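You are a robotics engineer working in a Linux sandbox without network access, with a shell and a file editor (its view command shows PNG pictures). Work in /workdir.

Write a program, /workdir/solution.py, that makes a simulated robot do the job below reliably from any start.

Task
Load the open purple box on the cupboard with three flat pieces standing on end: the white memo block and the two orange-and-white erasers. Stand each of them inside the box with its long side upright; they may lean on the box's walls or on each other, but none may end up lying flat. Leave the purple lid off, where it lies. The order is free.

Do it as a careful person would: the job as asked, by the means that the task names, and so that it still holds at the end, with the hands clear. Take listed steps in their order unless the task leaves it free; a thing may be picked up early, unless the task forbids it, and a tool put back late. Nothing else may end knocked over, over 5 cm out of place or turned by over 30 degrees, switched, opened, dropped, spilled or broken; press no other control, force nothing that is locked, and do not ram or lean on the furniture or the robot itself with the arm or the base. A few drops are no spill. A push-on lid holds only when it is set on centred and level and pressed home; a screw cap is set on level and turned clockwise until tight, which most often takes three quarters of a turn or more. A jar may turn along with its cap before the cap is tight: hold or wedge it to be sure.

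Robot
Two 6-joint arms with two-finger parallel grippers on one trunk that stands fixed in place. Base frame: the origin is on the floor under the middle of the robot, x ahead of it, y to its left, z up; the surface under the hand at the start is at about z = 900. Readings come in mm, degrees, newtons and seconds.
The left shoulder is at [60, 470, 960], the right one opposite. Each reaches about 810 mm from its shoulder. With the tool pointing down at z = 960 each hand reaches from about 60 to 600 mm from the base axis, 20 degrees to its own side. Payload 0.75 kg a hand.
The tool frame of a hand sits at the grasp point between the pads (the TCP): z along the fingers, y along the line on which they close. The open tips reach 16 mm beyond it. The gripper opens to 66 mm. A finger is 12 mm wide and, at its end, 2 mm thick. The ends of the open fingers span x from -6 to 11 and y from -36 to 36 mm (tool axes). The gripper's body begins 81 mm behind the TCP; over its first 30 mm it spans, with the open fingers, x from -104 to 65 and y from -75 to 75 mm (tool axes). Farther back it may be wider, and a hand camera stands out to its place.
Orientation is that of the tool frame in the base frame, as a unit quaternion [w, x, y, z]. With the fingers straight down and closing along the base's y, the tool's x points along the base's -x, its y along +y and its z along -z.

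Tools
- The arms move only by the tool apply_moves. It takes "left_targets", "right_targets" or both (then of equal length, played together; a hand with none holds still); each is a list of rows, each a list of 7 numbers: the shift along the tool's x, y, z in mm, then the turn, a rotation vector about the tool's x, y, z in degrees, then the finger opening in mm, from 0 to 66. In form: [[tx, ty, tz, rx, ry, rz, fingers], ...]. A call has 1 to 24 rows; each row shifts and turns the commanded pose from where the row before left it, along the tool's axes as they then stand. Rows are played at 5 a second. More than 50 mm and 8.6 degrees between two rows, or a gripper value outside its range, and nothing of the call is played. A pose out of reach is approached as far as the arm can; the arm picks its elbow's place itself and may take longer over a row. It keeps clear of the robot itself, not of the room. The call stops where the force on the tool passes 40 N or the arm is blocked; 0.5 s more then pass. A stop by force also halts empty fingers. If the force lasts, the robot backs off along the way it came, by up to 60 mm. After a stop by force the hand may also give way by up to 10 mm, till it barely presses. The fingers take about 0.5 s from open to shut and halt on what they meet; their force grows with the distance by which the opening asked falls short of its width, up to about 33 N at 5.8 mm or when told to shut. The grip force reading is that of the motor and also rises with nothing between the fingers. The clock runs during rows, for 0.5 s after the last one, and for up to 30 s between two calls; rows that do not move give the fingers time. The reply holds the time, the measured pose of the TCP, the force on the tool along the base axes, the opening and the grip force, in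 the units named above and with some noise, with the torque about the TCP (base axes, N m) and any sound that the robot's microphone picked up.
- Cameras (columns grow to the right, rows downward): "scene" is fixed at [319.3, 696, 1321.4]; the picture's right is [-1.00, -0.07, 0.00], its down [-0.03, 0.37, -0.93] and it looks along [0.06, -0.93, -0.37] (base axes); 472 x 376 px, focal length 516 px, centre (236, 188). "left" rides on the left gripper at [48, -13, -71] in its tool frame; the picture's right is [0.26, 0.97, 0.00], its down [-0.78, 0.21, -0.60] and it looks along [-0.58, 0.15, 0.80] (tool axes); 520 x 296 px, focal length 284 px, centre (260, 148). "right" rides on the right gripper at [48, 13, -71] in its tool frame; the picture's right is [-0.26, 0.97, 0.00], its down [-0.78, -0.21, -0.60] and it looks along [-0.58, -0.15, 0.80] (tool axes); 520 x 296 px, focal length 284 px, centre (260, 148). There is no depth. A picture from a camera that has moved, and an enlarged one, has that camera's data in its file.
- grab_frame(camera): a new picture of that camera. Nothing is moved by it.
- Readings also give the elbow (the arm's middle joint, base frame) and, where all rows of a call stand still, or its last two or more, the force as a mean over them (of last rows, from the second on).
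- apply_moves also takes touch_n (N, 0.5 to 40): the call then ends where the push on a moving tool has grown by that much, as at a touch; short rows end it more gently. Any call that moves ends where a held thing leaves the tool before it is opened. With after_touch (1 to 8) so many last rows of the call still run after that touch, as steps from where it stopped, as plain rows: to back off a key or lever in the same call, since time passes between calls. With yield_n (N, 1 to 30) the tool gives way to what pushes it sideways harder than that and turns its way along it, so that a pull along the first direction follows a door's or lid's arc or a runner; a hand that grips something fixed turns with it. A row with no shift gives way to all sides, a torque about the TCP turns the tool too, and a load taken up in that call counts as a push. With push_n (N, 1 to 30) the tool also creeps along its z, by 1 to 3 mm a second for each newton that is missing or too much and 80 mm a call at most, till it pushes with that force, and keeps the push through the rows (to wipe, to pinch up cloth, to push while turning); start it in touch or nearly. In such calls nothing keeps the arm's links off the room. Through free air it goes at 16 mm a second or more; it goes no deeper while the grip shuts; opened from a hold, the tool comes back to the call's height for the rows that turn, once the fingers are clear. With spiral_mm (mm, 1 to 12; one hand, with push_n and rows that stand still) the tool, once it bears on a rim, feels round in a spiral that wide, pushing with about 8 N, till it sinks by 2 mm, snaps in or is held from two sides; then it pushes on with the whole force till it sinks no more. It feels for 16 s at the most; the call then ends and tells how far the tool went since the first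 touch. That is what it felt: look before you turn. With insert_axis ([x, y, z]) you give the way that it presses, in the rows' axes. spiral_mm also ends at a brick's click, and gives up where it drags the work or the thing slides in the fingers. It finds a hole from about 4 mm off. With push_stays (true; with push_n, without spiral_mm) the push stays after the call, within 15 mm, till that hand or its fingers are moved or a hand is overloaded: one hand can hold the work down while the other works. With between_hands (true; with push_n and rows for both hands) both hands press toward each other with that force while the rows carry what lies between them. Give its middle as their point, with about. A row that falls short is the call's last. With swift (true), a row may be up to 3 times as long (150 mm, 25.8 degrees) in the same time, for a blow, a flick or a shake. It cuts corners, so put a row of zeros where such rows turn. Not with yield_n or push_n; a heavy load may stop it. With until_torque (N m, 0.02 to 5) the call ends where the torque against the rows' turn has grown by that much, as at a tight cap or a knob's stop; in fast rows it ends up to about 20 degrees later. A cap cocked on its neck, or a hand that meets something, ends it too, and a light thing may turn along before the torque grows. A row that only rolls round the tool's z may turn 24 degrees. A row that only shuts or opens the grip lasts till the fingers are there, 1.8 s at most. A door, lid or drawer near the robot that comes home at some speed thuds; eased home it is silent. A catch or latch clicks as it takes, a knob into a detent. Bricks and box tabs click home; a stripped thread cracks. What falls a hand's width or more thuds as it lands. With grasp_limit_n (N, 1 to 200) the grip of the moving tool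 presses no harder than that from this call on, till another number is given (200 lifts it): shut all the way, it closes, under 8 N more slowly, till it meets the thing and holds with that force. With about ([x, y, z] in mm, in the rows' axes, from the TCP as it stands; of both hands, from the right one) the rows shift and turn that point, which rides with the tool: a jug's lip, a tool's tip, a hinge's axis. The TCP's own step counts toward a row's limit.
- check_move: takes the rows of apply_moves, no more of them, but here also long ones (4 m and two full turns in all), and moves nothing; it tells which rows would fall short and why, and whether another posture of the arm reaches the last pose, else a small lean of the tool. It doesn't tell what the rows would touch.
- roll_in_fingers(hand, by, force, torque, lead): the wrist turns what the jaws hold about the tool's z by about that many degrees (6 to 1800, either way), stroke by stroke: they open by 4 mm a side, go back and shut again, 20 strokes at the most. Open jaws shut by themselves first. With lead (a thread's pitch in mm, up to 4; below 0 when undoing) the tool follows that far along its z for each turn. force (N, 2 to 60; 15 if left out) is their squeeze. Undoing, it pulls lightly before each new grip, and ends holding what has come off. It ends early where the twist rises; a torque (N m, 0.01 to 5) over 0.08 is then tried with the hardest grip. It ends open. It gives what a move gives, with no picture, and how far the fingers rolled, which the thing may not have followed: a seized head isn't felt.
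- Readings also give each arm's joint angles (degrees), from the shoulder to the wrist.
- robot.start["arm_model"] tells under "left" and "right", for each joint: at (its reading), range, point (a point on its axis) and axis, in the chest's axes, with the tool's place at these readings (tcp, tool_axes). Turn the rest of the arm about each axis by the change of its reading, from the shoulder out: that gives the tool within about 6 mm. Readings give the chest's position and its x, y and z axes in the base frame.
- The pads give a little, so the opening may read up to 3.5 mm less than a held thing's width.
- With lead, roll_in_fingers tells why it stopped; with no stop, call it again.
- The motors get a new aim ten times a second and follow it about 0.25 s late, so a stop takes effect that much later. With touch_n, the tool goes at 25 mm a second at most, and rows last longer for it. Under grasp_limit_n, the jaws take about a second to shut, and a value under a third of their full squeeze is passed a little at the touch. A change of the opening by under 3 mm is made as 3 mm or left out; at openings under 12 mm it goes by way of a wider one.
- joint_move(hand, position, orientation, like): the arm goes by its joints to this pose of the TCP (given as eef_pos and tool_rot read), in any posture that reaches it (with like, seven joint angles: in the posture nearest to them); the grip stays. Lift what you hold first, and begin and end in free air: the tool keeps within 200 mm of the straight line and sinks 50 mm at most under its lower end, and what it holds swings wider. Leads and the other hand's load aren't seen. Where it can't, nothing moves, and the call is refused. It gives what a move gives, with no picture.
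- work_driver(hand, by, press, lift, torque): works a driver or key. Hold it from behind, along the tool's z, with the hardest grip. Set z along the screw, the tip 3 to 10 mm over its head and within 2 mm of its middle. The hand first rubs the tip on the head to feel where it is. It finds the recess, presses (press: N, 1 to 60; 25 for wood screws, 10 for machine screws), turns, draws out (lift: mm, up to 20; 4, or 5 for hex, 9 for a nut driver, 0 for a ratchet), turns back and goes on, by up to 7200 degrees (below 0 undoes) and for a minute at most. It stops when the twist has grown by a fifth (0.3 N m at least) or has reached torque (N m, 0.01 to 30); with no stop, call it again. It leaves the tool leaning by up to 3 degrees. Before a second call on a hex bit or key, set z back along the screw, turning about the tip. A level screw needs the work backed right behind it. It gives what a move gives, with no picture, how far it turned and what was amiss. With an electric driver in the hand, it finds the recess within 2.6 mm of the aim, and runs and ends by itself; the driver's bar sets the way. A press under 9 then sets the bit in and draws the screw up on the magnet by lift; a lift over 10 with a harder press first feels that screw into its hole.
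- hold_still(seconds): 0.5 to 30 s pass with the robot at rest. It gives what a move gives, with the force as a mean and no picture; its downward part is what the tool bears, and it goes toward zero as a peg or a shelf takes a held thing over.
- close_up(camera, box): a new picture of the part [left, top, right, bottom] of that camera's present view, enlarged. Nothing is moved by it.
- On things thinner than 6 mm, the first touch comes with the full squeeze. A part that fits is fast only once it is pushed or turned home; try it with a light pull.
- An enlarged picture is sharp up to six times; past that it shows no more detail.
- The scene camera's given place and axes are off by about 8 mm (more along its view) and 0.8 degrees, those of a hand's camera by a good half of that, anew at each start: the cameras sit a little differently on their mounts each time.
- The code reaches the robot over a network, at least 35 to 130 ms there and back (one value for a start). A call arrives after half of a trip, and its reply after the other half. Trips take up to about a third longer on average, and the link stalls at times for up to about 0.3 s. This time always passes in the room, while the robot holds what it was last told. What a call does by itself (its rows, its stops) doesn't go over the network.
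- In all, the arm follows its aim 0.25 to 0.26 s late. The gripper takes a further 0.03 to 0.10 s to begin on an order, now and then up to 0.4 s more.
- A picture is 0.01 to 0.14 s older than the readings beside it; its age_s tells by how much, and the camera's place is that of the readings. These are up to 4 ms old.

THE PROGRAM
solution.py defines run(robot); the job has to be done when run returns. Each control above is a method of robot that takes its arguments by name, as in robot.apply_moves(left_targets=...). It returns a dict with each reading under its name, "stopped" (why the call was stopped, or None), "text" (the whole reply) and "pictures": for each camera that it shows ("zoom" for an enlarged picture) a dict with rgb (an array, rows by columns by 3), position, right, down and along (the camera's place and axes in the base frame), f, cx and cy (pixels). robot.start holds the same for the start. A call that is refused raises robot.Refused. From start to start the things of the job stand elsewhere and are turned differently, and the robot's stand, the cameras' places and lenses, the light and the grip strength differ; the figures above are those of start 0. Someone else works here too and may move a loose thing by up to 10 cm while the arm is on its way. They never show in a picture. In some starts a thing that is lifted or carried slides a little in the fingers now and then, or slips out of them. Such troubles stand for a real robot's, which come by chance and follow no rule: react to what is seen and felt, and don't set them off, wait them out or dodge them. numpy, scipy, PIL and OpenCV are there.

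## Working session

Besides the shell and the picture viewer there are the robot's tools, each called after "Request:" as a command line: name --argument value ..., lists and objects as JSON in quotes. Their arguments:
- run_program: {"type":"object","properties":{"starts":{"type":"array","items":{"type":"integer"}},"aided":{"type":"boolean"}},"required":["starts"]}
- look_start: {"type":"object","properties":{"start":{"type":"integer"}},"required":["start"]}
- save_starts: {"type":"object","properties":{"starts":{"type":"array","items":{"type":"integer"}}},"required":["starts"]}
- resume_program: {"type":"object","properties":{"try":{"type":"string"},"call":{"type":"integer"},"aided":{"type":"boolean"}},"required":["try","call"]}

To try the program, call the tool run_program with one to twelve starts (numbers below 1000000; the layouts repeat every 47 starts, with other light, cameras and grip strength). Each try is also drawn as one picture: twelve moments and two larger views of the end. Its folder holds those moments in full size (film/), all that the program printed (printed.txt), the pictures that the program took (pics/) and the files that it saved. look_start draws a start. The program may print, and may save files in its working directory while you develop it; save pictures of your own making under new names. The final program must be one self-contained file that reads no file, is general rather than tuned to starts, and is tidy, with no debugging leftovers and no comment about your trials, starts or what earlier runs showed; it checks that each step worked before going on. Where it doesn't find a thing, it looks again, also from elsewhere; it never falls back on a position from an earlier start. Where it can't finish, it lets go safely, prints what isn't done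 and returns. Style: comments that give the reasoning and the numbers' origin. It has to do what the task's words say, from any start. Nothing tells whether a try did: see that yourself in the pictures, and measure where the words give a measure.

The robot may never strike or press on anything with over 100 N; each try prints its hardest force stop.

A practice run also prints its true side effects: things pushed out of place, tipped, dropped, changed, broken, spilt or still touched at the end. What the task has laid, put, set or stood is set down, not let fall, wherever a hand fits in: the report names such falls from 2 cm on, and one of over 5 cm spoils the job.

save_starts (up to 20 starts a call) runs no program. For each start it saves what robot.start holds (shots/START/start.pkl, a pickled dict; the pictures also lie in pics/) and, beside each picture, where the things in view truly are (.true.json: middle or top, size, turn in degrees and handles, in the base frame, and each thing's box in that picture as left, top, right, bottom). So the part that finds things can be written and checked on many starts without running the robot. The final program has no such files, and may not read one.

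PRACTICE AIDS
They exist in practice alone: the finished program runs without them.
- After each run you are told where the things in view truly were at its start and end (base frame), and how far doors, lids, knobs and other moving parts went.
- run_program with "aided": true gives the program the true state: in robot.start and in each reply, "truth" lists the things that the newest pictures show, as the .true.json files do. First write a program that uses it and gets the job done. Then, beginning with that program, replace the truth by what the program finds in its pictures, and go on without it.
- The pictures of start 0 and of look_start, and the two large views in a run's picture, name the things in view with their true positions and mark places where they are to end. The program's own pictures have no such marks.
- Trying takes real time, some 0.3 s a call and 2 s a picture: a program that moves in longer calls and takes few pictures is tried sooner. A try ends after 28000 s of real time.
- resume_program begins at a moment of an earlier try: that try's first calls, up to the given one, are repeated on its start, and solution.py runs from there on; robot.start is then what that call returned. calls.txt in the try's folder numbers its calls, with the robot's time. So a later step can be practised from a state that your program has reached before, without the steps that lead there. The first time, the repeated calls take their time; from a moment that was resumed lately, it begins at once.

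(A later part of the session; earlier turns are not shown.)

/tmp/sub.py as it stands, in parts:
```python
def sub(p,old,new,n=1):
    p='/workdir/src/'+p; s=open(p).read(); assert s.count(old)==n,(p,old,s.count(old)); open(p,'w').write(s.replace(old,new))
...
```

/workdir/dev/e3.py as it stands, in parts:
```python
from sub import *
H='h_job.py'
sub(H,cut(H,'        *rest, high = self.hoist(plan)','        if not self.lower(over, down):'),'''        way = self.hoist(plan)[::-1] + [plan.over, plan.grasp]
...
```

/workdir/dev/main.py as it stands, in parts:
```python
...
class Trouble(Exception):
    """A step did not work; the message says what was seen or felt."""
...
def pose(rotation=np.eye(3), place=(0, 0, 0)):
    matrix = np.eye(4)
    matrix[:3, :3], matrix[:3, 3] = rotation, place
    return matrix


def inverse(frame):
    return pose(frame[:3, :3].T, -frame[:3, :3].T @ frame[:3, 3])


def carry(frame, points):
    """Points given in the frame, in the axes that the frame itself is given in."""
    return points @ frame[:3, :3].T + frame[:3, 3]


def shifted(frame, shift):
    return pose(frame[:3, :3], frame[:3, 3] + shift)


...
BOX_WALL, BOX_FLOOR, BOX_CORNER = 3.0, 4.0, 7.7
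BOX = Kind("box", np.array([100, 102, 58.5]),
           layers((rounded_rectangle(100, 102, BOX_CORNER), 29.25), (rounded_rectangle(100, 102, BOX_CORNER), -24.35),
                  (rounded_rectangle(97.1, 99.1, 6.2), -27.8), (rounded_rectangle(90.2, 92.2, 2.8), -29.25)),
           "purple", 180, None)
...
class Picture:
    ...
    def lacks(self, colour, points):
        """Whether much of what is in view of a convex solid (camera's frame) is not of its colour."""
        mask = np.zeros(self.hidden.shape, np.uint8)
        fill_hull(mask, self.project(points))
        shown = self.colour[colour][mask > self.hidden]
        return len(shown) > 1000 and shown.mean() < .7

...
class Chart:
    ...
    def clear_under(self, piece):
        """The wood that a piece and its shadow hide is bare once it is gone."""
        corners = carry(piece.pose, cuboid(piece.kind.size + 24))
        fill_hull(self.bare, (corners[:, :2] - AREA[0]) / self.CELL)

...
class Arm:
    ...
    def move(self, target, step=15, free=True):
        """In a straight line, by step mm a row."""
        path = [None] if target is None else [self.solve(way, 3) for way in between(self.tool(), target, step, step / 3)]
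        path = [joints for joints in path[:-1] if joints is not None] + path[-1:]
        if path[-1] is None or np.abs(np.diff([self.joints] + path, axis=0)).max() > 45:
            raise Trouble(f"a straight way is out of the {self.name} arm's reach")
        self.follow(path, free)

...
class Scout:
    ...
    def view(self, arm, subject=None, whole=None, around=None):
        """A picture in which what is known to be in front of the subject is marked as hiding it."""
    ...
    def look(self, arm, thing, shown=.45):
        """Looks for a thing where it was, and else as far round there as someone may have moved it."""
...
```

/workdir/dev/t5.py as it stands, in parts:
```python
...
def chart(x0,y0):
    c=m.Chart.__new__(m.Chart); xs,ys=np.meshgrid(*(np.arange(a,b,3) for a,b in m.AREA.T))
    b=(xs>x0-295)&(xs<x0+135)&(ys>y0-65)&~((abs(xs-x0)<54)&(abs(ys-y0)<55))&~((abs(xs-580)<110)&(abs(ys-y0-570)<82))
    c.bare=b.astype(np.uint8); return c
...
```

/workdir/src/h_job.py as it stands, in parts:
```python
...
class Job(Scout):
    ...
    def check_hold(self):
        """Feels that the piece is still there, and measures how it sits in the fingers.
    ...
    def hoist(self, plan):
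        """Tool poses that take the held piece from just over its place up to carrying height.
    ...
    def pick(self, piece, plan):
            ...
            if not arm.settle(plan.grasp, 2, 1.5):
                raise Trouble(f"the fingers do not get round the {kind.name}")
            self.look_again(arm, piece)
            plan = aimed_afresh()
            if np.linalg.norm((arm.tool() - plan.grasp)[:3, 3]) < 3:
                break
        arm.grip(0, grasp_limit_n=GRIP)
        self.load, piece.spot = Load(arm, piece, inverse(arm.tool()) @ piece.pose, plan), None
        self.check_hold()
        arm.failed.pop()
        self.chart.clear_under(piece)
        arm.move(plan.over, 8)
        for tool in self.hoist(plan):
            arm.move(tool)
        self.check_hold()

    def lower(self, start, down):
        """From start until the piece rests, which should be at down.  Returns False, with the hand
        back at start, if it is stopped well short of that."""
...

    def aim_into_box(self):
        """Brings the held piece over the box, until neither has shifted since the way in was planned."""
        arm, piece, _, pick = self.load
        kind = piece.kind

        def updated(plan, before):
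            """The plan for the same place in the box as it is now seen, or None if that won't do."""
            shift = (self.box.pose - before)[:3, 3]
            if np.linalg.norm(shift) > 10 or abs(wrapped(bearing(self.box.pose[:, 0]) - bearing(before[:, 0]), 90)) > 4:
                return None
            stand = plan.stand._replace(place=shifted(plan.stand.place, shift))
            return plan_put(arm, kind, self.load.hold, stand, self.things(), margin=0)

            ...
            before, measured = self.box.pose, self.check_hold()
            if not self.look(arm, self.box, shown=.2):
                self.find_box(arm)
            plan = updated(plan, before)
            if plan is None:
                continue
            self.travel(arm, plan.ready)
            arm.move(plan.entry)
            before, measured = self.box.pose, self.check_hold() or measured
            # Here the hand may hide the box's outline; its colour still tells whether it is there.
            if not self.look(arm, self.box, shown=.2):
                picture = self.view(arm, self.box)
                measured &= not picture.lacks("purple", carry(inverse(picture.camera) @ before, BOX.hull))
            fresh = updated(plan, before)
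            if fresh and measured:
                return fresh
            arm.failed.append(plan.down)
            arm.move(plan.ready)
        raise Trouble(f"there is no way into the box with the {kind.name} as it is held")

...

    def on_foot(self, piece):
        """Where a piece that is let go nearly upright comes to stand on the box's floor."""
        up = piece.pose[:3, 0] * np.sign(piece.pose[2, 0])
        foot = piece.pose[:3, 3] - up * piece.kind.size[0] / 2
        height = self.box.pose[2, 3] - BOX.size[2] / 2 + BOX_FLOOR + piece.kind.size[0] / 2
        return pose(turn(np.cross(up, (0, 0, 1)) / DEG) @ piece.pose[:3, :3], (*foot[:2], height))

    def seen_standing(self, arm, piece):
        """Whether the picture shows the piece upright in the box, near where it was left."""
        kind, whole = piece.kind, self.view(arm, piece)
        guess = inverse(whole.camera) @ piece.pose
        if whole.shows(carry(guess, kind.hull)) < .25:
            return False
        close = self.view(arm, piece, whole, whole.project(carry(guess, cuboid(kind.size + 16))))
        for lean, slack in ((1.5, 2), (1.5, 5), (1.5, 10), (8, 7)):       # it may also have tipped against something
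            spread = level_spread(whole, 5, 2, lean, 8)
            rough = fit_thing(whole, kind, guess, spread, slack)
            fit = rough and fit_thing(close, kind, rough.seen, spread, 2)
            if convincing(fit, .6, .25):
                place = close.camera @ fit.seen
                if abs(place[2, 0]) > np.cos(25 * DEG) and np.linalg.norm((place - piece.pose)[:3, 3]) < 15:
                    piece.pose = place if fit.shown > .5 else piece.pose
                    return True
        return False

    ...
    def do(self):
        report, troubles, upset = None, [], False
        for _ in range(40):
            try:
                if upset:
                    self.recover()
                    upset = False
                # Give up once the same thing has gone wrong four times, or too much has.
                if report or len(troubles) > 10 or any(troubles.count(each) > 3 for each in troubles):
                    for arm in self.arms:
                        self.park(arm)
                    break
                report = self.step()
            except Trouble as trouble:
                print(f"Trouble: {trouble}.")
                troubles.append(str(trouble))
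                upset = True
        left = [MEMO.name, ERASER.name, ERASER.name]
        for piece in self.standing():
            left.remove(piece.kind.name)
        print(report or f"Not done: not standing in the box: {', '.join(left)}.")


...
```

```bash
cd /workdir; cat src/f_plan.py
```

```text
# ----------------------------------------------------------------------------------- planning

def edge_points(corners, spacing):
    """Points along the twelve edges of a solid whose eight corners are in cuboid()'s order."""
    pairs = [(i, i | bit) for i in range(8) for bit in (1, 2, 4) if not i & bit]
    return np.vstack([np.linspace(corners[i], corners[j], int(np.linalg.norm(corners[i] - corners[j]) / spacing) + 2)
                      for i, j in pairs])


# The gripper's body, the hand camera and the bracket opposite it, as boxes in the tool frame:
# from the robot's description and the scene camera's pictures.
BODY = np.vstack([edge_points(cuboid(np.subtract(high, low)) + np.add(high, low) / 2, 15) for low, high in [
    ((-40, -75, -140), (40, 75, -81)), ((-25, -64, -81), (25, 64, -50)),
    ((35, -32, -100), (65, 32, -60)), ((-108, -25, -120), (-40, 25, -96))]])
FLAT_THINGS = 15        # the body keeps above whatever lies flat on the cupboard


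def distance_to(points, thing):
    """How far points are from a thing, below 0 inside it; the box counts with its walls only."""
    own = np.abs(carry(inverse(thing.pose), points))
    beyond = own - thing.kind.size / 2
    if thing.kind is BOX:
        corner = beyond[:, :2] + BOX_CORNER
        outside = np.linalg.norm(np.maximum(corner, 0), axis=1) + np.minimum(corner.max(1), 0) - BOX_CORNER
        beyond = np.c_[np.abs(outside + BOX_WALL / 2) - BOX_WALL / 2, beyond[:, 2]]
    return np.linalg.norm(np.maximum(beyond, 0), axis=1) + np.minimum(beyond.max(1), 0)


def clearance(tools, opening, things, load=None):
    """The least room that the hand at these poses has, in mm; the body must leave 4 mm more.
    load is (kind, pose in the tool frame) of what it holds."""
    parts = [edge_points(finger(side, opening)[:8], 4) for side in (-1, 1)]
    if load:
        parts.append(carry(load[1], edge_points(cuboid(load[0].size), 4)))
    points = np.vstack([BODY, *parts])
    allowance = np.tile(np.where(np.arange(len(points)) < len(BODY), 4, 0), len(tools))
    points = np.vstack([carry(tool, points) for tool in tools])
    room = [points[allowance > 0, 2].min() - TABLE - FLAT_THINGS]
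    return min(room + [(distance_to(points, thing) - allowance).min() for thing in things])


def cheapest(plans):
    return min((plan for plan in plans if plan), key=lambda plan: plan.cost, default=None)


def way_through(*poses):
    return [poses[0]] + [way for start, end in zip(poses, poses[1:]) for way in between(start, end, 10, 10)]


def grasp_frame(kind, end, tilt):
    """The tool in the frame of a lying piece.  end (1 or -1) is the side along x that will be its
    foot; the fingers point that way and pinch the other end."""
    s, c = np.sin(tilt * DEG), np.cos(tilt * DEG)
    # The tip's edge runs from (x, z) = (-1, 16) to (8.9, 16).  Its second corner stays 1.5 mm over
    # the cupboard.  Its first reaches so far along the piece, and will be just below the box's rim
    # with an eraser, and above the erasers with the memo block.
    bite = 17 if kind is MEMO else 14
    place = (end * (bite - kind.size[0] / 2 - 16 * s - c), 0, 1.5 + 16 * c + 8.9 * s - kind.size[2] / 2)
    return tool_pose(place, 0 if end > 0 else 180, tilt)


def open_for(kind):
    return min(WIDE, kind.size[1] + 16)


def release_for(kind):
    return min(WIDE, kind.size[1] + 8)


def strain(joints):
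    """A cost for postures that are hard to steer: a stretched elbow or a straight wrist."""
    return max(0, 45 - joints[2]) / 8 + max(0, 14 - abs(joints[4])) / 4


# The way to a piece on the cupboard and back: tool poses from which it is seen, just over it,
# round it, and clear of everything with it.
Pick = namedtuple("Pick", "arm end tilt look over grasp lifted cost")


def plan_pick(arm, kind, place, end, tilt, things, margin=1):
    grasp = place @ grasp_frame(kind, end, tilt)
    over = shifted(grasp, (0, 0, kind.size[2] + 6) - 8 * grasp[:3, 2] * (1, 1, 0))
    joints = [arm.solve(tool, 5 + 7 * margin) for tool in (grasp, over)]
    if joints[0] is None or joints[1] is None:
        return None
    # The camera is underneath and sees the piece best from farther back along the fingers.
    look = arm.within_reach(shifted(grasp, (0, 0, 10) - 70 * grasp[:3, 2]))
    lifted = arm.within_reach(shifted(over, (0, 0, 100)))
    if look is None or lifted is None or np.linalg.norm((look - over)[:2, 3]) > 75:
        return None
    room = min(clearance(way_through(lifted, look, over, grasp), open_for(kind), things),
               clearance(way_through(over, lifted), kind.size[1], things, (kind, inverse(grasp) @ place)))
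    if room < 1.5 + 2 * margin:
        return None
    return Pick(arm, end, tilt, look, over, grasp, lifted, strain(joints[1]) + arm.doubt(grasp) + max(0, 10 - room) / 4)


def upright(kind, end, heading, lean):
    """A piece on its foot at the origin, the face it lay on towards heading and leaning that way."""
    rotation = rot_z(heading) @ rot_y(lean) @ rot_y(90) @ np.diag([1, -1, -1]) @ rot_z(0 if end > 0 else 180)
    return pose(rotation, (0, 0, -(kind.hull @ rotation[2]).min()))


Stand = namedtuple("Stand", "place heading cost")


def stands(kind, end, box, others):
    """Places in the box for a piece.  It stands by itself, but is safest as far ahead as there is
    room, with a wall or a neighbour right behind it."""
    floor = carry(box.pose, np.array([0, 0, BOX_FLOOR - BOX.size[2] / 2]))
    ahead = np.arange(-38, 55.)
    found = []
    # An eraser topples at 7.6 degrees and the memo block at 9.8; any error had best be to the wall.
    for skew, lean in itertools.product(range(0, 360, 5), (0, 2 if kind is MEMO else 3.5)):
        heading = wrapped(bearing(box.pose[:, 0]) + skew)
        if abs(heading) > 95:
            continue
        place, axes = upright(kind, end, heading, lean), rot_z(heading)
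        points = carry(place, edge_points(cuboid(kind.size), 8))
        for aside in ((-12, -6, 0, 6, 12) if kind is MEMO else (-22, -18, -9, 0, 9, 18, 22)):
            shifts = floor + axes[:, 1] * aside + axes[:, 0] * ahead[:, None]
            moved = (points + shifts[:, None]).reshape(-1, 3)
            room = np.min([distance_to(moved, thing) for thing in [box] + others], 0).reshape(len(ahead), -1).min(1)
            inside = np.abs(carry(inverse(box.pose), shifts)[:, :2]).max(1) < BOX.size[0] / 2
            free = inside & (room > 4)
            # Square to a wall is best; an eraser keeps to one side to leave room for the other.
            cost = abs(wrapped(skew, 90)) / 25 + abs(abs(aside) - (0 if kind is MEMO else 18)) / 6 + (lean == 0)
            for last in np.flatnonzero(free[:-1] & ~free[1:]):
                for at in [last] if lean else itertools.takewhile(lambda at: free[at], range(last, -1, -6)):
                    # An eraser in the near half would be in the way of the memo block.
                    hinders = 0 if kind is MEMO else max(0, 5 - ahead[at]) / 5
                    found.append(Stand(shifted(place, shifts[at]), heading, cost + hinders - ahead[at] / 15))
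    return found


# The way into the box: tool poses short of it, with the piece's foot over the rim, with the piece
# set down, and risen off it.
Put = namedtuple("Put", "arm stand ready entry down off cost")


def plan_put(arm, kind, hold, stand, things, margin=1):
    down, bend = stand.place @ inverse(hold), 5 + 7 * margin
    joints = arm.solve(down, bend)
    if joints is None:
        return None
    forward = rot_z(stand.heading)[:, 0]
    rise = np.array([0, 0, BOX.size[2] - BOX_FLOOR + 13])
    # The fingers leave upwards: should one brush the piece, it does not pull it over.
    off = arm.within_reach(shifted(down, (0, 0, 22)), bend)
    ready = arm.within_reach(shifted(down, rise + (0, 0, 20) - 75 * forward))
    # Coming down at a slant keeps the piece off the far wall and asks less reach of the arm.
    for setback in (12, 24, 36, 48) if off is not None and ready is not None else ():
        entry = shifted(down, rise - setback * forward)
        way = way_through(ready, entry, down)
        if any(arm.solve(tool, bend) is None for tool in way):
            continue
        room = clearance(way_through(down, off, entry), release_for(kind), things)
        if min(room, clearance(way, kind.size[1], things, (kind, hold))) < 1 + 1.5 * margin:
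            return None
        return Put(arm, stand, ready, entry, down, off, stand.cost + strain(joints) + arm.doubt(down) + max(0, 9 - room) / 2)
    return None


def best_put(arm, kind, hold, options, things):
    """The cheapest way into the box; those that promise most are checked first."""
    ranked, tool = [], inverse(hold)
    for stand in options:
        joints = arm.solve(stand.place @ tool, 12)
        if joints is not None:
            ranked.append((stand.cost + strain(joints), stand))
    best = None
    for least, stand in sorted(ranked, key=lambda entry: entry[0])[:80]:
        if best and best.cost < least + .3:
            break
        best = cheapest([best, plan_put(arm, kind, hold, stand, things)])
    return best


# The fingertips at a piece that they can't grasp: hooked behind it, or else pressed on its top.
Touch = namedtuple("Touch", "arm opening tool hooked cost")


def touches(arm, piece):
    """The Touches that the arm can reach."""
    size, middle = piece.kind.size, piece.pose[:3, 3]

    def tips_at(heading, tilt, ahead, height):
        """The lower corner of the fingertips so far ahead of the middle and above the cupboard."""
        frame = tool_pose(middle + rot_z(heading) @ (ahead, 0, height - size[2] / 2), heading, tilt)
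        return frame @ pose(place=(-8.9, 0, -16))

    found = []
    for tilt in (10, 20, 30, 35, 40, 45, 50):
        # Hooked tips pass 4 mm over the wood.  The fingers' undersides, which taper by 11 degrees,
        # meet the piece's upper edge; the wider they are spread, the less it can turn.
        behind = 5 + (size[2] - 4) * np.tan((tilt + 11) * DEG)
        for side, spread in itertools.product(range(4), (.7, .35)):
            tool = tips_at(bearing(piece.pose[:, 0]) + 90 * side, tilt, size[side % 2] / 2 + behind, 4)
            found.append(Touch(arm, spread * size[1 - side % 2], tool, True, tilt / 20 - 2 * spread))
        # Pressed tips grip no better than the wood, so they slide off if they start near the edge.
        for aside, ahead in itertools.product((0, -25, 25, -50, 50), (.25, 0, -.25)):
            tool = tips_at(bearing(middle - arm.shoulder) + aside, tilt, ahead * size[1], size[2])
            found.append(Touch(arm, size[1] / 3, tool, False, 4 - 4 * ahead + abs(aside) / 50))
    postures = [(touch, arm.solve(shifted(touch.tool, (0, 0, 15)), 10)) for touch in found]
    return [touch._replace(cost=touch.cost + strain(joints) + arm.doubt(touch.tool))
            for touch, joints in postures if joints is not None]


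# A stroke that slides a piece along the cupboard: tool poses from which it is seen, over the
# stroke, at its start and end, and clear of everything; and where the piece is expected then.
Draw = namedtuple("Draw", "arm opening look over start finish clear place cost")


def plan_draw(touch, piece, shift, things, chart):
    arm, opening, start, hooked, cost = touch
    forward = rot_z(bearing(start[:, 2]))[:, 0]
    # Friction keeps a piece on hooked fingers that pull up to some 25 degrees askew.
    askew = abs(wrapped(bearing(-shift) - bearing(forward))) if hooked else 0
    tips = carry(start, np.vstack([finger(side, opening)[:4] for side in (-1, 1)]))
    if askew > 25 or (hooked and not chart.is_bare(np.vstack([tips, tips + shift]))):
        return None
    over, finish = shifted(start, (0, 0, piece.kind.size[2] + 2)), shifted(start, shift)
    look = arm.within_reach(pose(start[:3, :3], piece.pose[:3, 3] - 75 * forward + (0, 0, 75)))
    clear = arm.within_reach(shifted(finish, (0, 0, 90)), 12)
    if look is None or clear is None or any(arm.solve(tool, 10) is None for tool in (over, finish)):
        return None
    room = clearance(way_through(look, over, start, finish, clear), opening, things)
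    if room < 3:
        return None
    # Sent 7 mm too deep, the arm presses with as many newtons, and the piece follows half the way.
    press = (0, 0, 0 if hooked else -7)
    return Draw(arm, opening, look, over, shifted(start, press), shifted(finish, press), clear,
                shifted(piece.pose, shift if hooked else shift / 2), cost + askew / 30 + max(0, 10 - room) / 4)


# Taking a piece up, and laying it down again where there is a direct way from.
Relay = namedtuple("Relay", "pick lay cost")


class Options:
    """Ways to bring one piece into the box, or nearer to that, as things now are."""

    def __init__(self, arms, piece, box, things):
        self.arms, self.piece, self.kind, self.things = arms, piece, piece.kind, things
        standing = [thing for thing in things if thing.standing]
        places = functools.cache(lambda end: stands(self.kind, end, box, standing))
        self.put = functools.cache(lambda arm, end, tilt: best_put(
            arm, self.kind, inverse(grasp_frame(self.kind, end, tilt)), places(end), [box] + standing))

    def pick(self, place, arm, end, tilt):
        return plan_pick(arm, self.kind, place, end, tilt, self.things)

    def any_picks(self, place):
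        """All grasps at place, the easiest first."""
        picks = [self.pick(place, *grasp) for grasp in itertools.product(self.arms, (1, -1), range(0, 50, 5))]
        return sorted(filter(None, picks), key=lambda pick: pick.cost + abs(pick.tilt - 20) / 20)

    def onward(self, arm, end, tilt):
        """The cost of standing the piece in the box with this grasp; infinite if it can't be done."""
        put = self.put(arm, end, tilt)
        if put is None:
            return np.inf
        # A piece that sags in the fingers is held as if it had been taken with more tilt.
        sagged = self.put(arm, end, tilt + 10)
        return .7 * put.cost + .3 * (sagged.cost if sagged else put.cost + 8) + abs(tilt - 33) / 10

    def direct(self, place):
        """The best grasp at place with which the same arm can stand the piece in the box."""
        picks = [self.pick(place, *grasp) for grasp in itertools.product(self.arms, (1, -1), range(20, 50, 5))]
        plans = [pick._replace(cost=pick.cost + self.onward(pick.arm, pick.end, pick.tilt)) for pick in picks if pick]
        return cheapest(plan for plan in plans if plan.cost < np.inf)

    def relay(self, chart):
        """The best Relay, or None."""
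        picks = self.any_picks(self.piece.pose)
        onward = [(self.onward(*grasp), grasp) for grasp in itertools.product(self.arms, (1, -1), (25, 30, 35, 40))]
        onward = sorted((entry for entry in onward if entry[0] < np.inf), key=lambda entry: entry[0])
        if not picks or not onward:
            return None
        spots = np.array(list(itertools.product(*(np.arange(low, high, 30) for low, high in AREA.T))))
        efforts = np.linalg.norm(spots - self.piece.pose[:2, 3], axis=1) / 200
        best, least = None, np.inf
        for index, yaw in itertools.product(np.argsort(efforts), range(0, 360, 20)):
            if efforts[index] + picks[0].cost + onward[0][0] >= least:
                break
            place = lying(self.kind, *spots[index], yaw)
            if not chart.is_bare(carry(place, cuboid(self.kind.size + 36))):
                continue
            lays = ((pick, self.pick(place, pick.arm, pick.end, pick.tilt)) for pick in picks[:8])
            pick, lay = next((pair for pair in lays if pair[1]), (None, None))
            for cost, grasp in onward if lay else []:
                cost += efforts[index] + pick.cost + lay.cost
                again = cost < least and self.pick(place, *grasp)
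                if again and cost + again.cost < least:
                    least = cost + again.cost
                    best = Relay(pick, lay, least)
        return best

    def draw(self, chart):
        """The best way to draw the piece towards where it can be grasped, or None."""
        piece, stuck = self.piece, not self.any_picks(self.piece.pose)
        ways = sorted((touch for arm in self.arms for touch in touches(arm, piece)), key=lambda touch: touch.cost)
        outline, best = carry(piece.pose, cuboid(self.kind.size + 12)), None
        for angle in np.arange(0, 360, 22.5):
            for distance in range(40, 170, 20):
                shift = rot_z(bearing(piece.pose[:, 0]) + angle)[:, 0] * distance
                swept = carry(piece.pose, edge_points(cuboid(self.kind.size), 6)) + np.linspace(shift / 4, shift, 8)[:, None]
                if (not chart.is_bare(np.vstack([outline, outline + shift]))
                        or min(distance_to(swept.reshape(-1, 3), thing).min() for thing in self.things) < 5):
                    break
                onward, extra = self.direct(shifted(piece.pose, shift)), distance / 60
                if stuck and not onward:        # from there it will have to be laid elsewhere first
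                    onward, extra = cheapest(self.any_picks(shifted(piece.pose, shift))), extra + 6
                for touch in ways if onward else []:
                    if best and touch.cost + onward.cost + extra > best.cost:
                        break
                    plan = plan_draw(touch, piece, shift, self.things, chart)
                    best = cheapest([best, plan and plan._replace(cost=plan.cost + onward.cost + extra)])
        return best
```

```bash
cd /workdir; cat src/g_scout.py; cat build.sh; cat dev/wrapper.py; cat lg.sh
```

```text
# ------------------------------------------------------------------ getting about and looking

# Hand poses over the cupboard as (x, y towards the arm's own side, tilt): the usual ones, and more.
OVERLOOKS = [(450, 210, 55), (450, 60, 55), (420, 60, 30), (420, 210, 30)]
MORE_OVERLOOKS = [(480, 0, 62), (480, 140, 62), (450, 280, 45), (380, 280, 25), (380, 140, 20), (380, 0, 20)]
PIECES = [MEMO, ERASER, ERASER_ON_EDGE]
HIGH = TABLE + 265      # the fingertips pass over the books, which are 235 mm tall


def level_spread(picture, across, height, tilt, yaw):
    """Covariance, in the camera's axes, of a pose known to so many mm and degrees in the room's."""
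    axes = both_blocks(picture.camera[:3, :3].T)
    return axes @ np.diag([across, across, height, tilt, tilt, yaw]) ** 2 @ axes.T


def convincing(fit, match, shown):
    return fit is not None and fit.match > match and fit.shown > shown


def best_fit(fits):
    return max(fits, key=lambda fit: fit.match if fit else 0)


# A piece in the fingers: its pose in the tool frame, and the Pick by which it was taken.
Load = namedtuple("Load", "arm piece hold pick")


class Scout:
    """Moves the hands through free air, and keeps track of where things are."""

    def __init__(self, robot):
        self.arms = [Arm(robot, "left"), Arm(robot, "right")]
        self.survey = Survey(self.arms)
        self.box, self.pieces, self.load, self.chart = None, [], None, None

    def things(self, but=None):
        """The box and the pieces that are at rest."""
        held = self.load and self.load.piece
        return [thing for thing in [self.box] + self.pieces if thing not in (None, but, held)]

    def standing(self):
        return [piece for piece in self.pieces if piece.standing]

    def load_of(self, arm):
        return self.load if self.load and self.load.arm is arm else None

    # getting about

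    def travel(self, arm, target):
        """Swings to target, by way of higher poses where the direct swing would come too low."""
        if target is None or arm.solve(target) is None:
            raise Trouble(f"a pose is out of the {arm.name} arm's reach")
        load = self.load_of(arm)
        held = load and (load.piece.kind, load.hold)
        lowest = carry(load.hold, load.piece.kind.hull) if load else np.array([[0, 0, 20]])
        # A load stays above the rim of the box, which may not be where it was last seen.
        floor = TABLE + (BOX.size[2] + 15 if load else 30)

        def clear(start, end):
            tools = [arm.tool(joints) for joints in np.linspace(start, end, 16)]
            return (min(carry(tool, lowest)[:, 2].min() for tool in tools) > floor
                    and clearance(tools, arm.opening, self.things(), held) > 15)

        def raised(tool, height):
            high = arm.within_reach(shifted(tool, (0, 0, TABLE + height - tool[2, 3])))
            return tool if high is None or tool[2, 3] > TABLE + height - 5 else high

        here = arm.tool()
        for height in (0, 160, 220, 280):
            first, last = raised(here, height), raised(target, height)
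            if clear(arm.joints if first is here else arm.solve(first), arm.solve(last)):
                break
        if first is not here:
            arm.move(first, 30)
        (arm.swing if load else arm.jump)(arm.solve(last))
        if last is not target:
            arm.move(target, 30)

    def park(self, arm):
        """Before its own shoulder, high up and out of the other arm's way."""
        self.travel(arm, tool_pose((270, 380 * arm.side, HIGH), -20 * arm.side, 0))

    def bring(self, arm, target):
        """Takes one arm to work, after the other has made room."""
        for other in self.arms:
            if other is not arm and other.tool()[1, 3] * other.side < 340:
                self.park(other)
        self.travel(arm, target)

    def working(self):
        """The calibrated arms, beginning with the one that is out over the cupboard."""
        return sorted((arm for arm in self.arms if arm.calibrated), key=lambda arm: arm.tool()[1, 3] * arm.side)

    def overlook(self, arm, x, y, tilt):
        """High over the cupboard, with the camera on top of the hand and looking down."""
        self.bring(arm, arm.within_reach(tool_pose((x, y * arm.side, HIGH), 0, tilt, 180)))

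    def aimed(self, arm, target, aside, tilt, roll):
        """The nearest pose that shows target between the fingertips, the hand pointing aside from
        the line from the shoulder; None if it is out of reach."""
        frame = tool_pose((0, 0, 0), bearing(target - arm.shoulder) + aside, tilt, roll)
        camera = frame @ arm.mount
        beyond = max(thing.pose[1, 3] for thing in self.things()) + 200       # where the books may be
        for distance in range(210, 520, 15):
            tool = shifted(frame, target - carry(camera, np.array([0, -.1, 1]) * distance))
            body = carry(tool, BODY)
            if (tool[2, 3] > TABLE + 125 and arm.solve(tool, 20) is not None and clearance([tool], WIDE, self.things()) > 20
                    and (body[body[:, 1] > beyond, 2] > HIGH).all()):
                return tool
        return None

    # looking

    def view(self, arm, subject=None, whole=None, around=None):
        """A picture in which what is known to be in front of the subject is marked as hiding it."""
        picture, load = arm.picture(whole, around), self.load_of(arm)
        arm.hide_fingers(picture)
        if load and load.piece is subject:
            return picture
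        if load:
            picture.hide(carry(inverse(arm.mount) @ load.hold, load.piece.kind.hull), 5)
        eye = inverse(picture.camera)
        for thing in self.things(subject) if arm.calibrated and subject else []:
            corners = carry(eye @ thing.pose, thing.kind.hull)
            nearer = np.linalg.norm((eye @ thing.pose)[:3, 3]) < np.linalg.norm((eye @ subject.pose)[:3, 3])
            if corners[:, 2].min() < 10:
                continue
            if thing is self.box and (nearer or subject.standing):
                picture.hide(corners, window=corners[thing.kind.hull[:, 2] > 0])
            elif thing.standing and (nearer or subject is self.box or subject.standing):
                picture.hide(corners, 5)
        return picture

    def enlarged(self, arm, subject, whole, seen):
        return self.view(arm, subject, whole, whole.project(carry(seen, subject.kind.hull)))

    def measure(self, arm, whole, thing, guess, shown):
        """Fits a thing that rests on the cupboard near guess, in the whole view and then in an
        enlarged one, and takes it in.  At least the share shown of its outline must be in view."""
        height, tilt = (3, 1.5) if arm.calibrated else (15, 4)
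        kind, spread = thing.kind, level_spread(whole, 20, height, tilt, 10)
        rough = fit_thing(whole, kind, inverse(whole.camera) @ guess, spread, 8)
        if not convincing(rough, .4, shown):
            return False
        close = self.enlarged(arm, thing, whole, rough.seen)
        # The box is 2 mm from square, which only an enlarged picture of most of it can tell.
        fit = best_fit(fit_thing(close, kind, rough.seen @ pose(rot_z(quarter)), spread, 3)
                       for quarter in ((0, 90) if kind is BOX and rough.shown > .6 else (0,)))
        if not convincing(fit, .65 if arm.calibrated else .8, shown):
            return False
        place, before = close.camera @ fit.seen, thing.pose
        rise, slant = place[2, 3] - TABLE - kind.size[2] / 2, np.arccos(min(1, place[2, 2])) / DEG
        # Seen from above, the lid has the box's outline, but it lies 50 mm lower.
        if abs(rise) < (7 if arm.calibrated else 25) and slant < (6 if arm.calibrated else 10) and (kind is BOX or not self.in_box(place)):
            self.survey.add(arm, close, thing, fit)
        elif kind is not BOX and fit.match > .8 and -3 < carry(place, kind.hull)[:, 2].min() - TABLE < 18 and slant < 25:
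            thing.pose, thing.spot = place, None          # it rests on something flat
        else:
            return False
        if thing is self.box:
            skew = bearing(thing.pose[:, 0]) - bearing(before[:, 0])
            change = thing.pose @ pose(rot_z(wrapped(skew, 90) - skew)) @ inverse(before)
            for piece in self.standing():
                piece.pose = change @ piece.pose
        return True

    def in_box(self, place):
        return np.abs((inverse(self.box.pose) @ place)[:2, 3]).max() < BOX.size[0] / 2

    def look(self, arm, thing, shown=.45):
        """Looks for a thing where it was, and else as far round there as someone may have moved it."""
        whole, place = self.view(arm, thing), thing.pose[:2, 3]
        if arm.calibrated and self.measure(arm, whole, thing, thing.pose, shown):
            return True
        guesses = search(whole, thing.kind, place - 130, place + 130)
        if not arm.calibrated and thing is not self.box:
            # Such an arm sees all things out of place, and could take one eraser for the other.
            guesses = [guess for guess in guesses if np.linalg.norm(guess[:2, 3] - place) < 35]
        return any(not self.known(thing.kind, guess, but=thing) and self.measure(arm, whole, thing, guess, max(shown, .35))
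                   for guess in guesses)

    def find_box(self, arm):
        """Looks from high up for the box, which someone may have moved."""
        for view in OVERLOOKS + MORE_OVERLOOKS:
            self.overlook(arm, *view)
            if self.look(arm, self.box, shown=.3):
                return
        raise Trouble("the box is no longer to be seen")

    def known(self, kind, place, but=None):
        """Whether another thing of this name is known to be there."""
        return any(thing.kind.name == kind.name and np.linalg.norm((thing.pose - place)[:2, 3]) < 20
                   for thing in self.things(but))

    def missing(self, kind):
        count = sum(thing.kind.name == kind.name for thing in [self.box] + self.pieces if thing)
        return count < (2 if kind.name == ERASER.name else 1)

    def discover(self, arm, kinds):
        """Takes in the things of these kinds that the camera shows and that are still missing."""
        picture = self.view(arm)
        for kind in filter(self.missing, kinds):
            for guess in search(picture, kind, *AREA):
                thing = Thing(kind, guess)
                if self.missing(kind) and not self.known(kind, guess) and self.measure(arm, picture, thing, guess, .7):
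                    if kind is BOX:
                        self.box = thing
                    else:
                        self.pieces.append(thing)

    def sweep(self, arms, kinds, rounds=(OVERLOOKS, MORE_OVERLOOKS)):
        """Looks over the cupboard, from more and more places, until none of kinds is missing."""
        for views, arm in itertools.product(rounds, arms):
            for view in views:
                if any(map(self.missing, kinds)):
                    self.overlook(arm, *view)
                    self.discover(arm, kinds)
        return not any(map(self.missing, kinds))

    def make_chart(self):
        pictures = []
        for arm, view in itertools.product(self.working(), OVERLOOKS):
            self.overlook(arm, *view)
            picture = self.view(arm)
            for thing in self.things():
                picture.hide(carry(inverse(picture.camera) @ thing.pose, thing.kind.hull), 3)
            pictures.append(picture)
        self.chart = Chart(pictures)

    # calibrating

    def find_mount(self, arm):
        """The fingertips must show against something bright, so one picture is not trusted alone.
        If no two agree, the mount stays as the robot reports it."""
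        mounts = []
        for view in ((400, 90, 35), (400, 10, 30), (450, 150, 25), (360, 50, 35), (480, 60, 30)):
            self.overlook(arm, *view)
            mount = fit_mount(arm.picture(), arm.reported_mount, arm.width)
            if mount is not None and any(np.abs(difference(mount, other)).max() < .7 for other in mounts):
                arm.mount = mount
                return
            mounts += [] if mount is None else [mount]

    def calibrate(self, arm):
        """Looks from postures (aside, tilt, roll) like those of the work to come: at the box, which
        is large and like nothing else, or at a piece if the arm gets much nearer to that."""
        good = 0
        for posture in [(20, 50, 180), (-25, 55, 180), (-45, 35, 180), (45, 35, 180), (0, 5, 0), (45, 10, 0),
                        (-45, 10, 0), (15, 65, 180), (-20, 20, 0), (25, 25, 0), (-12, 40, 180), (0, 60, 180)]:
            views = [(self.aimed(arm, thing.pose[:3, 3], *posture), thing) for thing in self.things()]
            views = [(np.linalg.norm((tool - thing.pose)[:3, 3]) - (thing is self.box) * (120 if good else 400), tool, thing)
                     for tool, thing in views if tool is not None]
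            if views and good < 7:
                _, tool, thing = min(views, key=lambda view: view[0])
                self.bring(arm, tool)
                good += self.look(arm, thing)
        arm.calibrated = good >= 3
        for piece in self.pieces:       # the survey has shifted with what it has learnt
            if piece.spot is not None:
                piece.pose = lying(piece.kind, *self.survey.spots[piece.spot])

    def get_bearings(self):
        """Finds the box, calibrates the arms (first the one that is nearer to it) and charts the top."""
        for arm in self.arms:
            # Straight up first: the hand may start among tall things.
            here = arm.tool()
            arm.move(arm.within_reach(shifted(here, (min(0, 290 - here[0, 3]), 0, max(0, HIGH - here[2, 3])))), 30)
        for arm in self.arms:
            self.park(arm)
        raw = [arm for arm in self.arms if not arm.calibrated]
        for arm in raw:
            self.find_mount(arm)
        if not self.sweep(self.arms[::-1], [BOX]):
            raise Trouble("the box is nowhere to be seen")
        for arm in sorted(raw, key=lambda arm: np.linalg.norm(self.box.pose[:3, 3] - arm.shoulder)):
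            self.calibrate(arm)
            self.sweep([arm] * arm.calibrated, PIECES, [OVERLOOKS])
        if not self.working():
            raise Trouble("the cameras do not make out the box")
        self.make_chart()
#!/bin/sh
cd /workdir && cat src/[a-z]_*.py > dev/main.py
import sys; sys.path.insert(0,'/workdir/dev')
from wrap import run
#!/bin/sh
# high-level lines of the logs
for r in "$@"; do for d in /workdir/runs/$r; do echo "== $(basename $d)"; grep -E '^\[[0-9]+ [0-9]+\] [^ ]|^Traceback|Error' $d/log.txt | grep -vE '\] (mount|calibrated) |lacks#[0-9]+ False' | cut -c1-${W:-190}; done; done
```

```bash
cd /workdir; cp -r src src_v4; cd dev; cat > e_p1.py <<'EOF'
from sub import *
F='h_job.py'
sub(F, '''        self.check_hold()
        arm.failed.pop()
        self.chart.clear_under(piece)
        arm.move(plan.over, 8)
        for tool in self.hoist(plan):
            arm.move(tool)
        self.check_hold()
''', '''        self.check_hold()
        grasp = arm.failed.pop()
        self.chart.clear_under(piece)
        arm.move(plan.over, 8)
        for tool in self.hoist(plan):
            arm.move(tool)
        if not self.check_hold():
            arm.failed.append(grasp)
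            raise Trouble(f"the {kind.name} does not sit in the fingers as it was taken")
''')
sub(F, '''            before, measured = self.box.pose, self.check_hold() or measured
            # Here the hand may hide the box's outline; its colour still tells whether it is there.
            if not self.look(arm, self.box, shown=.2):
                picture = self.view(arm, self.box)
                measured &= not picture.lacks("purple", carry(inverse(picture.camera) @ before, BOX.hull))
            fresh = updated(plan, before)
            if fresh and measured:
                return fresh
            arm.failed.append(plan.down)
            arm.move(plan.ready)
''', '''            before, measured = self.box.pose, self.check_hold() or measured
            fresh = measured and self.sees_box(arm) and updated(plan, before)
            if fresh:
                return fresh
            arm.failed.append(plan.down)
            arm.move(plan.ready)
            if not measured:
                break
''')
sub(F, '''    def aim_into_box(self):
''', '''    def sees_box(self, arm):
        """Close to it the hand may hide the box's outline; its colour still tells that it is there."""
        if self.look(arm, self.box, shown=.2):
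            return True
        picture = self.view(arm, self.box)
        return not picture.lacks("purple", carry(inverse(picture.camera) @ self.box.pose, BOX.hull))

    def aim_into_box(self):
''')
sub(F, '''                    piece.pose = place if fit.shown > .5 else piece.pose
                    return True
''', '''                    if fit.shown > .5:
                        piece.pose = shifted(place, (0, 0, self.box_floor() - carry(place, kind.hull)[:, 2].min()))
                    return True
''')
sub(F, '''        height = self.box.pose[2, 3] - BOX.size[2] / 2 + BOX_FLOOR + piece.kind.size[0] / 2
''', '''        height = self.box_floor() + piece.kind.size[0] / 2
''')
sub(F, '''    def on_foot(self, piece):
''', '''    def box_floor(self):
        return self.box.pose[2, 3] - BOX.size[2] / 2 + BOX_FLOOR

    def on_foot(self, piece):
''')
sub(F, 'len(troubles) > 10', 'len(troubles) > 14')
sub(F, 'for _ in range(40):\n            try:', 'for _ in range(50):\n            try:')
EOF
python3 e_p1.py; cd ..; ./build.sh; cat dev/sub.py; cat dev/wrap.py
```

```text
def sub(p,old,new,n=1):
    p='/workdir/src/'+p; s=open(p).read(); assert s.count(old)==n,(p,old,s.count(old)); open(p,'w').write(s.replace(old,new))
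def cut(p,a,b):
    s=open('/workdir/src/'+p).read(); i=s.index(a); return s[i:s.index(b,i)]
"dev wrapper: runs main with logging"
import sys,pickle,time,traceback,numpy as np
sys.path.insert(0,'/workdir/dev')
import main as m, dbg, cv2
LOG=open('log.txt','w'); state={'t':0,'truth':None,'n':0,'calls':0}; PICS=[]; FITS=[]; SENDS=[]
def log(*a): print('[%d %.0f]'%(state['calls'],state['t']),*a,file=LOG,flush=True)
r1=lambda v:np.round(v,1)
def P(M): return '%s yaw %.1f tilt %.1f'%(r1(M[:3,3]),m.bearing(M[:,0]),np.degrees(np.arccos(np.clip(M[2,2],-1,1))))
class Proxy:
    def __init__(s,r): s.r=r; s.start=r.start; s.Refused=r.Refused
    def __getattr__(s,n):
        f=getattr(s.r,n)
        def g(**k):
            x=f(**k); state['calls']+=1; state['t']=x.get('time_s',state['t']); state['reply']=x
            if x.get('truth'): state['truth']=x['truth']
            if x.get('stopped'): log('STOP',x['text'][:600])
            if n in('apply_moves','joint_move'):
                ex=[l for l in x['text'].split('\n') if l and 'joints allow' not in l and not l.startswith(('left_','right_','time_s','chest'))]
                if ex and ex!=state.get('ex'): log('  text',' | '.join(ex)[:300]); state['ex']=ex
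            for p in (x.get('pictures') or {}).values(): state['shot']=p
            return x
        return g
def hook(obj,name,after=None,before=None):
    f=getattr(obj,name)
    def g(*a,**k):
        if before: before(*a,**k)
        t=time.process_time()
        try: r=f(*a,**k)
        except m.Trouble as e:
            if not getattr(e,'told',0): log('TROUBLE in',name,e); e.told=1
            raise
        state['dt']=time.process_time()-t
        if after: after(r,*a,**k)
        return r
    setattr(obj,name,g)
def tr():
    T=state['truth']; T=T.get('things',T) if isinstance(T,dict) else T
    return ' '.join('%s%s t%s;'%(t['name'][:1],str([int(v) for v in t['centre']]).replace(' ',''),t.get('tilt')) for t in T or [] if t['name'] in('eraser','memo block') and 'centre' in t)
def onpic(p,arm,*a,**k):
    p.id=len(PICS); p.call=state['calls']
    for q in PICS[-6:-4]:
        if 'pic' in q: q['hidden']=q.pop('pic').hidden>.5
    PICS.append(dict(shot=state['shot'],arm=arm.name,cast=p.cast,joints=p.joints,camera=p.camera,mount=arm.mount,width=arm.width,truth=state['truth'],call=state['calls'],pic=p))
def onfit(f,p,kind,guess,spread,slack):
    FITS.append(dict(id=p.id,kind=kind.name,guess=guess,spread=spread,slack=slack,fit=f and tuple(f)))
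def install():
    hook(m.Arm,'picture',onpic); hook(m,'fit_thing',onfit)
    hook(m.Arm,'settle',lambda r,a,t,*x,**k: log('  settle' if r else 'SETTLE FAILED',a.name,r1(m.difference(a.tool(),t))))
    hook(m.Arm,'move',lambda r,a,t,*x,**k: log('  move',a.name,r1(t[:3,3]),'err',r1(m.difference(a.tool(),t)),'q',np.round(a.joints),'F',state['reply'][a.name+'_ft_force']))
    hook(m.Arm,'swing',lambda r,a,q: log('  swing',a.name,r1(a.tool()[:3,3]),'q',np.round(a.joints),'dq',r1(a.joints-q)))
    hook(m.Arm,'jump',lambda r,a,q: log('  jump',a.name,r1(a.tool()[:3,3]),'q',np.round(a.joints),'dq',r1(a.joints-q)))
    hook(m.Arm,'grip',lambda r,a,o,**k: log('  grip',a.name,o,a.width,state['reply'][a.name+'_finger_force']))
    def b(s,a,p,t,f): state['c0']=s.cost; state['p0']=t.pose
    hook(m.Survey,'add',lambda r,s,a,p,t,f: log(' seen#%d'%p.id,a.name,t.kind.name,'%.2f/%.2f'%(f.match,f.shown),'spot',t.spot,'dc %.1f'%(s.cost-state['c0']),P(t.pose),'d',r1(m.difference(t.pose,state['p0'])[:3])),b)
    hook(m.Job,'look',lambda r,j,a,t,**k: r or log('LOOK FAILED #%d'%(len(PICS)-1),t.kind.name))
    hook(m.Job,'calibrate',lambda r,j,a: log('calibrated' if a.calibrated else 'NOT CALIBRATED',a.name,r1(a.errors)))
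    hook(m.Job,'find_mount',lambda r,j,a: log('mount',a.name,r1(m.difference(a.mount,a.reported_mount))))
    hook(m.Job,'pick',None,lambda j,p,pl,*x: log('PICK',p.kind.name,pl.arm.name,pl.end,pl.tilt,'cost %.1f'%pl.cost))
    def sb(a,c,**k): state['s0']=(a.joints.copy(),a.command.copy())
    hook(m.Arm,'send',lambda r,a,c,**k: SENDS.append((state['calls'],a.name,*state['s0'],np.array(c),a.joints.copy(),a.lag_errors.copy())),sb)
    import extra; extra.install(m,hook,log,state,PICS,FITS,tr,P)
def run(robot,fn=None):
    install()
    try: (fn or m.run)(Proxy(robot))
    except Exception: log(traceback.format_exc()); traceback.print_exc(limit=-2,file=sys.stdout)
    for p in PICS:
        if 'pic' in p: p['hidden']=p.pop('pic').hidden>.5
    pickle.dump(dict(pics=PICS,fits=FITS,sends=SENDS,start=dict(robot.start)),open('log.pkl','wb'))
    print('done t',state['t'],'calls',state['calls'])
```

```bash
cd /workdir; cat dev/extra.py; cat dev/mode.txt; cat solution.py; python3 -m pyflakes dev/main.py 2>&1 | head; awk 'length>120' dev/main.py | wc -l; awk '{ if (length>m) m=length } END {print m}' dev/main.py; ls runs | tail -30
```

```text
import numpy as np
def install(m,hook,log,state,PICS,FITS,tr,P):
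    r1=lambda v:np.round(v,1)
    def chb(j): state['h0']=j.load.hold
    def ch(ok,j):
        a,p,h=j.load[:3]; d=m.difference(h,state['h0']); f=FITS[-1]['fit']
        big=np.abs(m.carry(h,p.kind.hull)-m.carry(state['h0'],p.kind.hull)).max()>2.5
        log(('' if big or not ok else ' ')+'hold#%d'%(len(PICS)-1),ok,f and '%.2f/%.2f'%f[2:4],r1(d),'at',P(a.tool()@h),'w',a.width,tr())
    hook(m.Job,'check_hold',ch,chb)
    hook(m.Job,'seen_standing',lambda r,j,a,p: log((' ' if r else '')+'standing#%d'%(len(PICS)-1),r,p.kind.name[:4],FITS[-1]['fit'] and '%.2f/%.2f'%FITS[-1]['fit'][2:4],r1(p.pose[:3,3]),'lean %.0f'%np.degrees(np.arccos(abs(p.pose[2,0])))))
    hook(m.Job,'put',lambda r,j: log('PUT done',tr()))
    hook(m.Job,'let_go',None,lambda j,o: log('let go',P(j.load.arm.tool()@j.load.hold),'q',np.round(j.load.arm.joints[[2,4]])))
    hook(m.Job,'lay',None,lambda j,pl: log('LAY',r1(pl.grasp[:3,3])))
    hook(m.Job,'draw',lambda r,j,p,pl: log('drawn',P(p.pose)),lambda j,p,pl: log('DRAW',P(p.pose),'->',r1(pl.place[:2,3]),'open %.0f'%pl.opening))
    hook(m.Job,'recover',None,lambda j: log('RECOVER',tr()))
    import cv2
    hook(m.Job,'make_chart',lambda r,j: cv2.imwrite('chart%d.png'%state['calls'],j.chart.bare*255))

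    hook(m.Job,'lower',lambda r,j,s,d: log('lowered' if r else 'BLOCKED',r1(m.difference(j.load.arm.tool(),d))))
    hook(m.Job,'inspect',lambda r,j,p: log('inspected, unseen',[x.kind.name for x in r]))
    hook(m.Job,'find_box',None,lambda j,a: log('FIND BOX'))
    hook(m.Picture,'lacks',lambda r,p,c,x: log('lacks#%d'%(len(PICS)-1),r))
    hook(m.Arm,'inch',lambda r,a,p: log('inched',a.name,r1(m.difference(a.tool(),a.tool(p[-1])))))
    hook(m.Job,'hoist',lambda r,j,p: log('hoist',[np.round(t[:3,3]).tolist() for t in r],'%.1fs'%state['dt']))
    mode=open('/workdir/dev/mode.txt').read().split()
    if 'press' in mode:
        t0=m.touches; m.touches=lambda a,p:[t for t in t0(a,p) if not t.hooked]
    if 'boxmove' in mode:
        g=np.random.default_rng(); v0=m.Job.aim_into_box; seen=set()
        def aim(j):
            if id(j.load.piece) not in seen:
                seen.add(id(j.load.piece))
                for i in range(50):
                    d=m.rot_z(g.uniform(0,360))[:,0]*g.uniform(50,100); c=j.box.pose[:3,3]
                    ch=m.pose(place=c+d)@m.pose(m.rot_z(g.uniform(-20,20)))@m.pose(place=-c)
                    if d[0]<25: break
                for t in [j.box]+j.standing(): t.pose=ch@t.pose
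                j.survey.spots=j.survey.spots+[np.r_[j.box.pose[:2,3],m.bearing(j.box.pose[:,0])]]; j.box.spot=None
                j.survey.spots=j.survey.spots[:-1]
                log('FAKE BOX',P(j.box.pose))
            return v0(j)
        m.Job.aim_into_box=aim

import sys; sys.path.insert(0,'/workdir/dev')
from wrap import run
python3.13: No module named pyflakes
12
139
023_start0
023_start18
023_start19
023_start3
024_start58
024_start60
025_start51
025_start53
025_start54
025_start57
025_start59
025_start62
025_start64
026_start54
026_start64
027_start0
027_start16
027_start56
027_start64
028_start100
028_start50
028_start66
029_start20
029_start21
029_start22
029_start23
029_start24
029_start25
029_start26
029_start27
```

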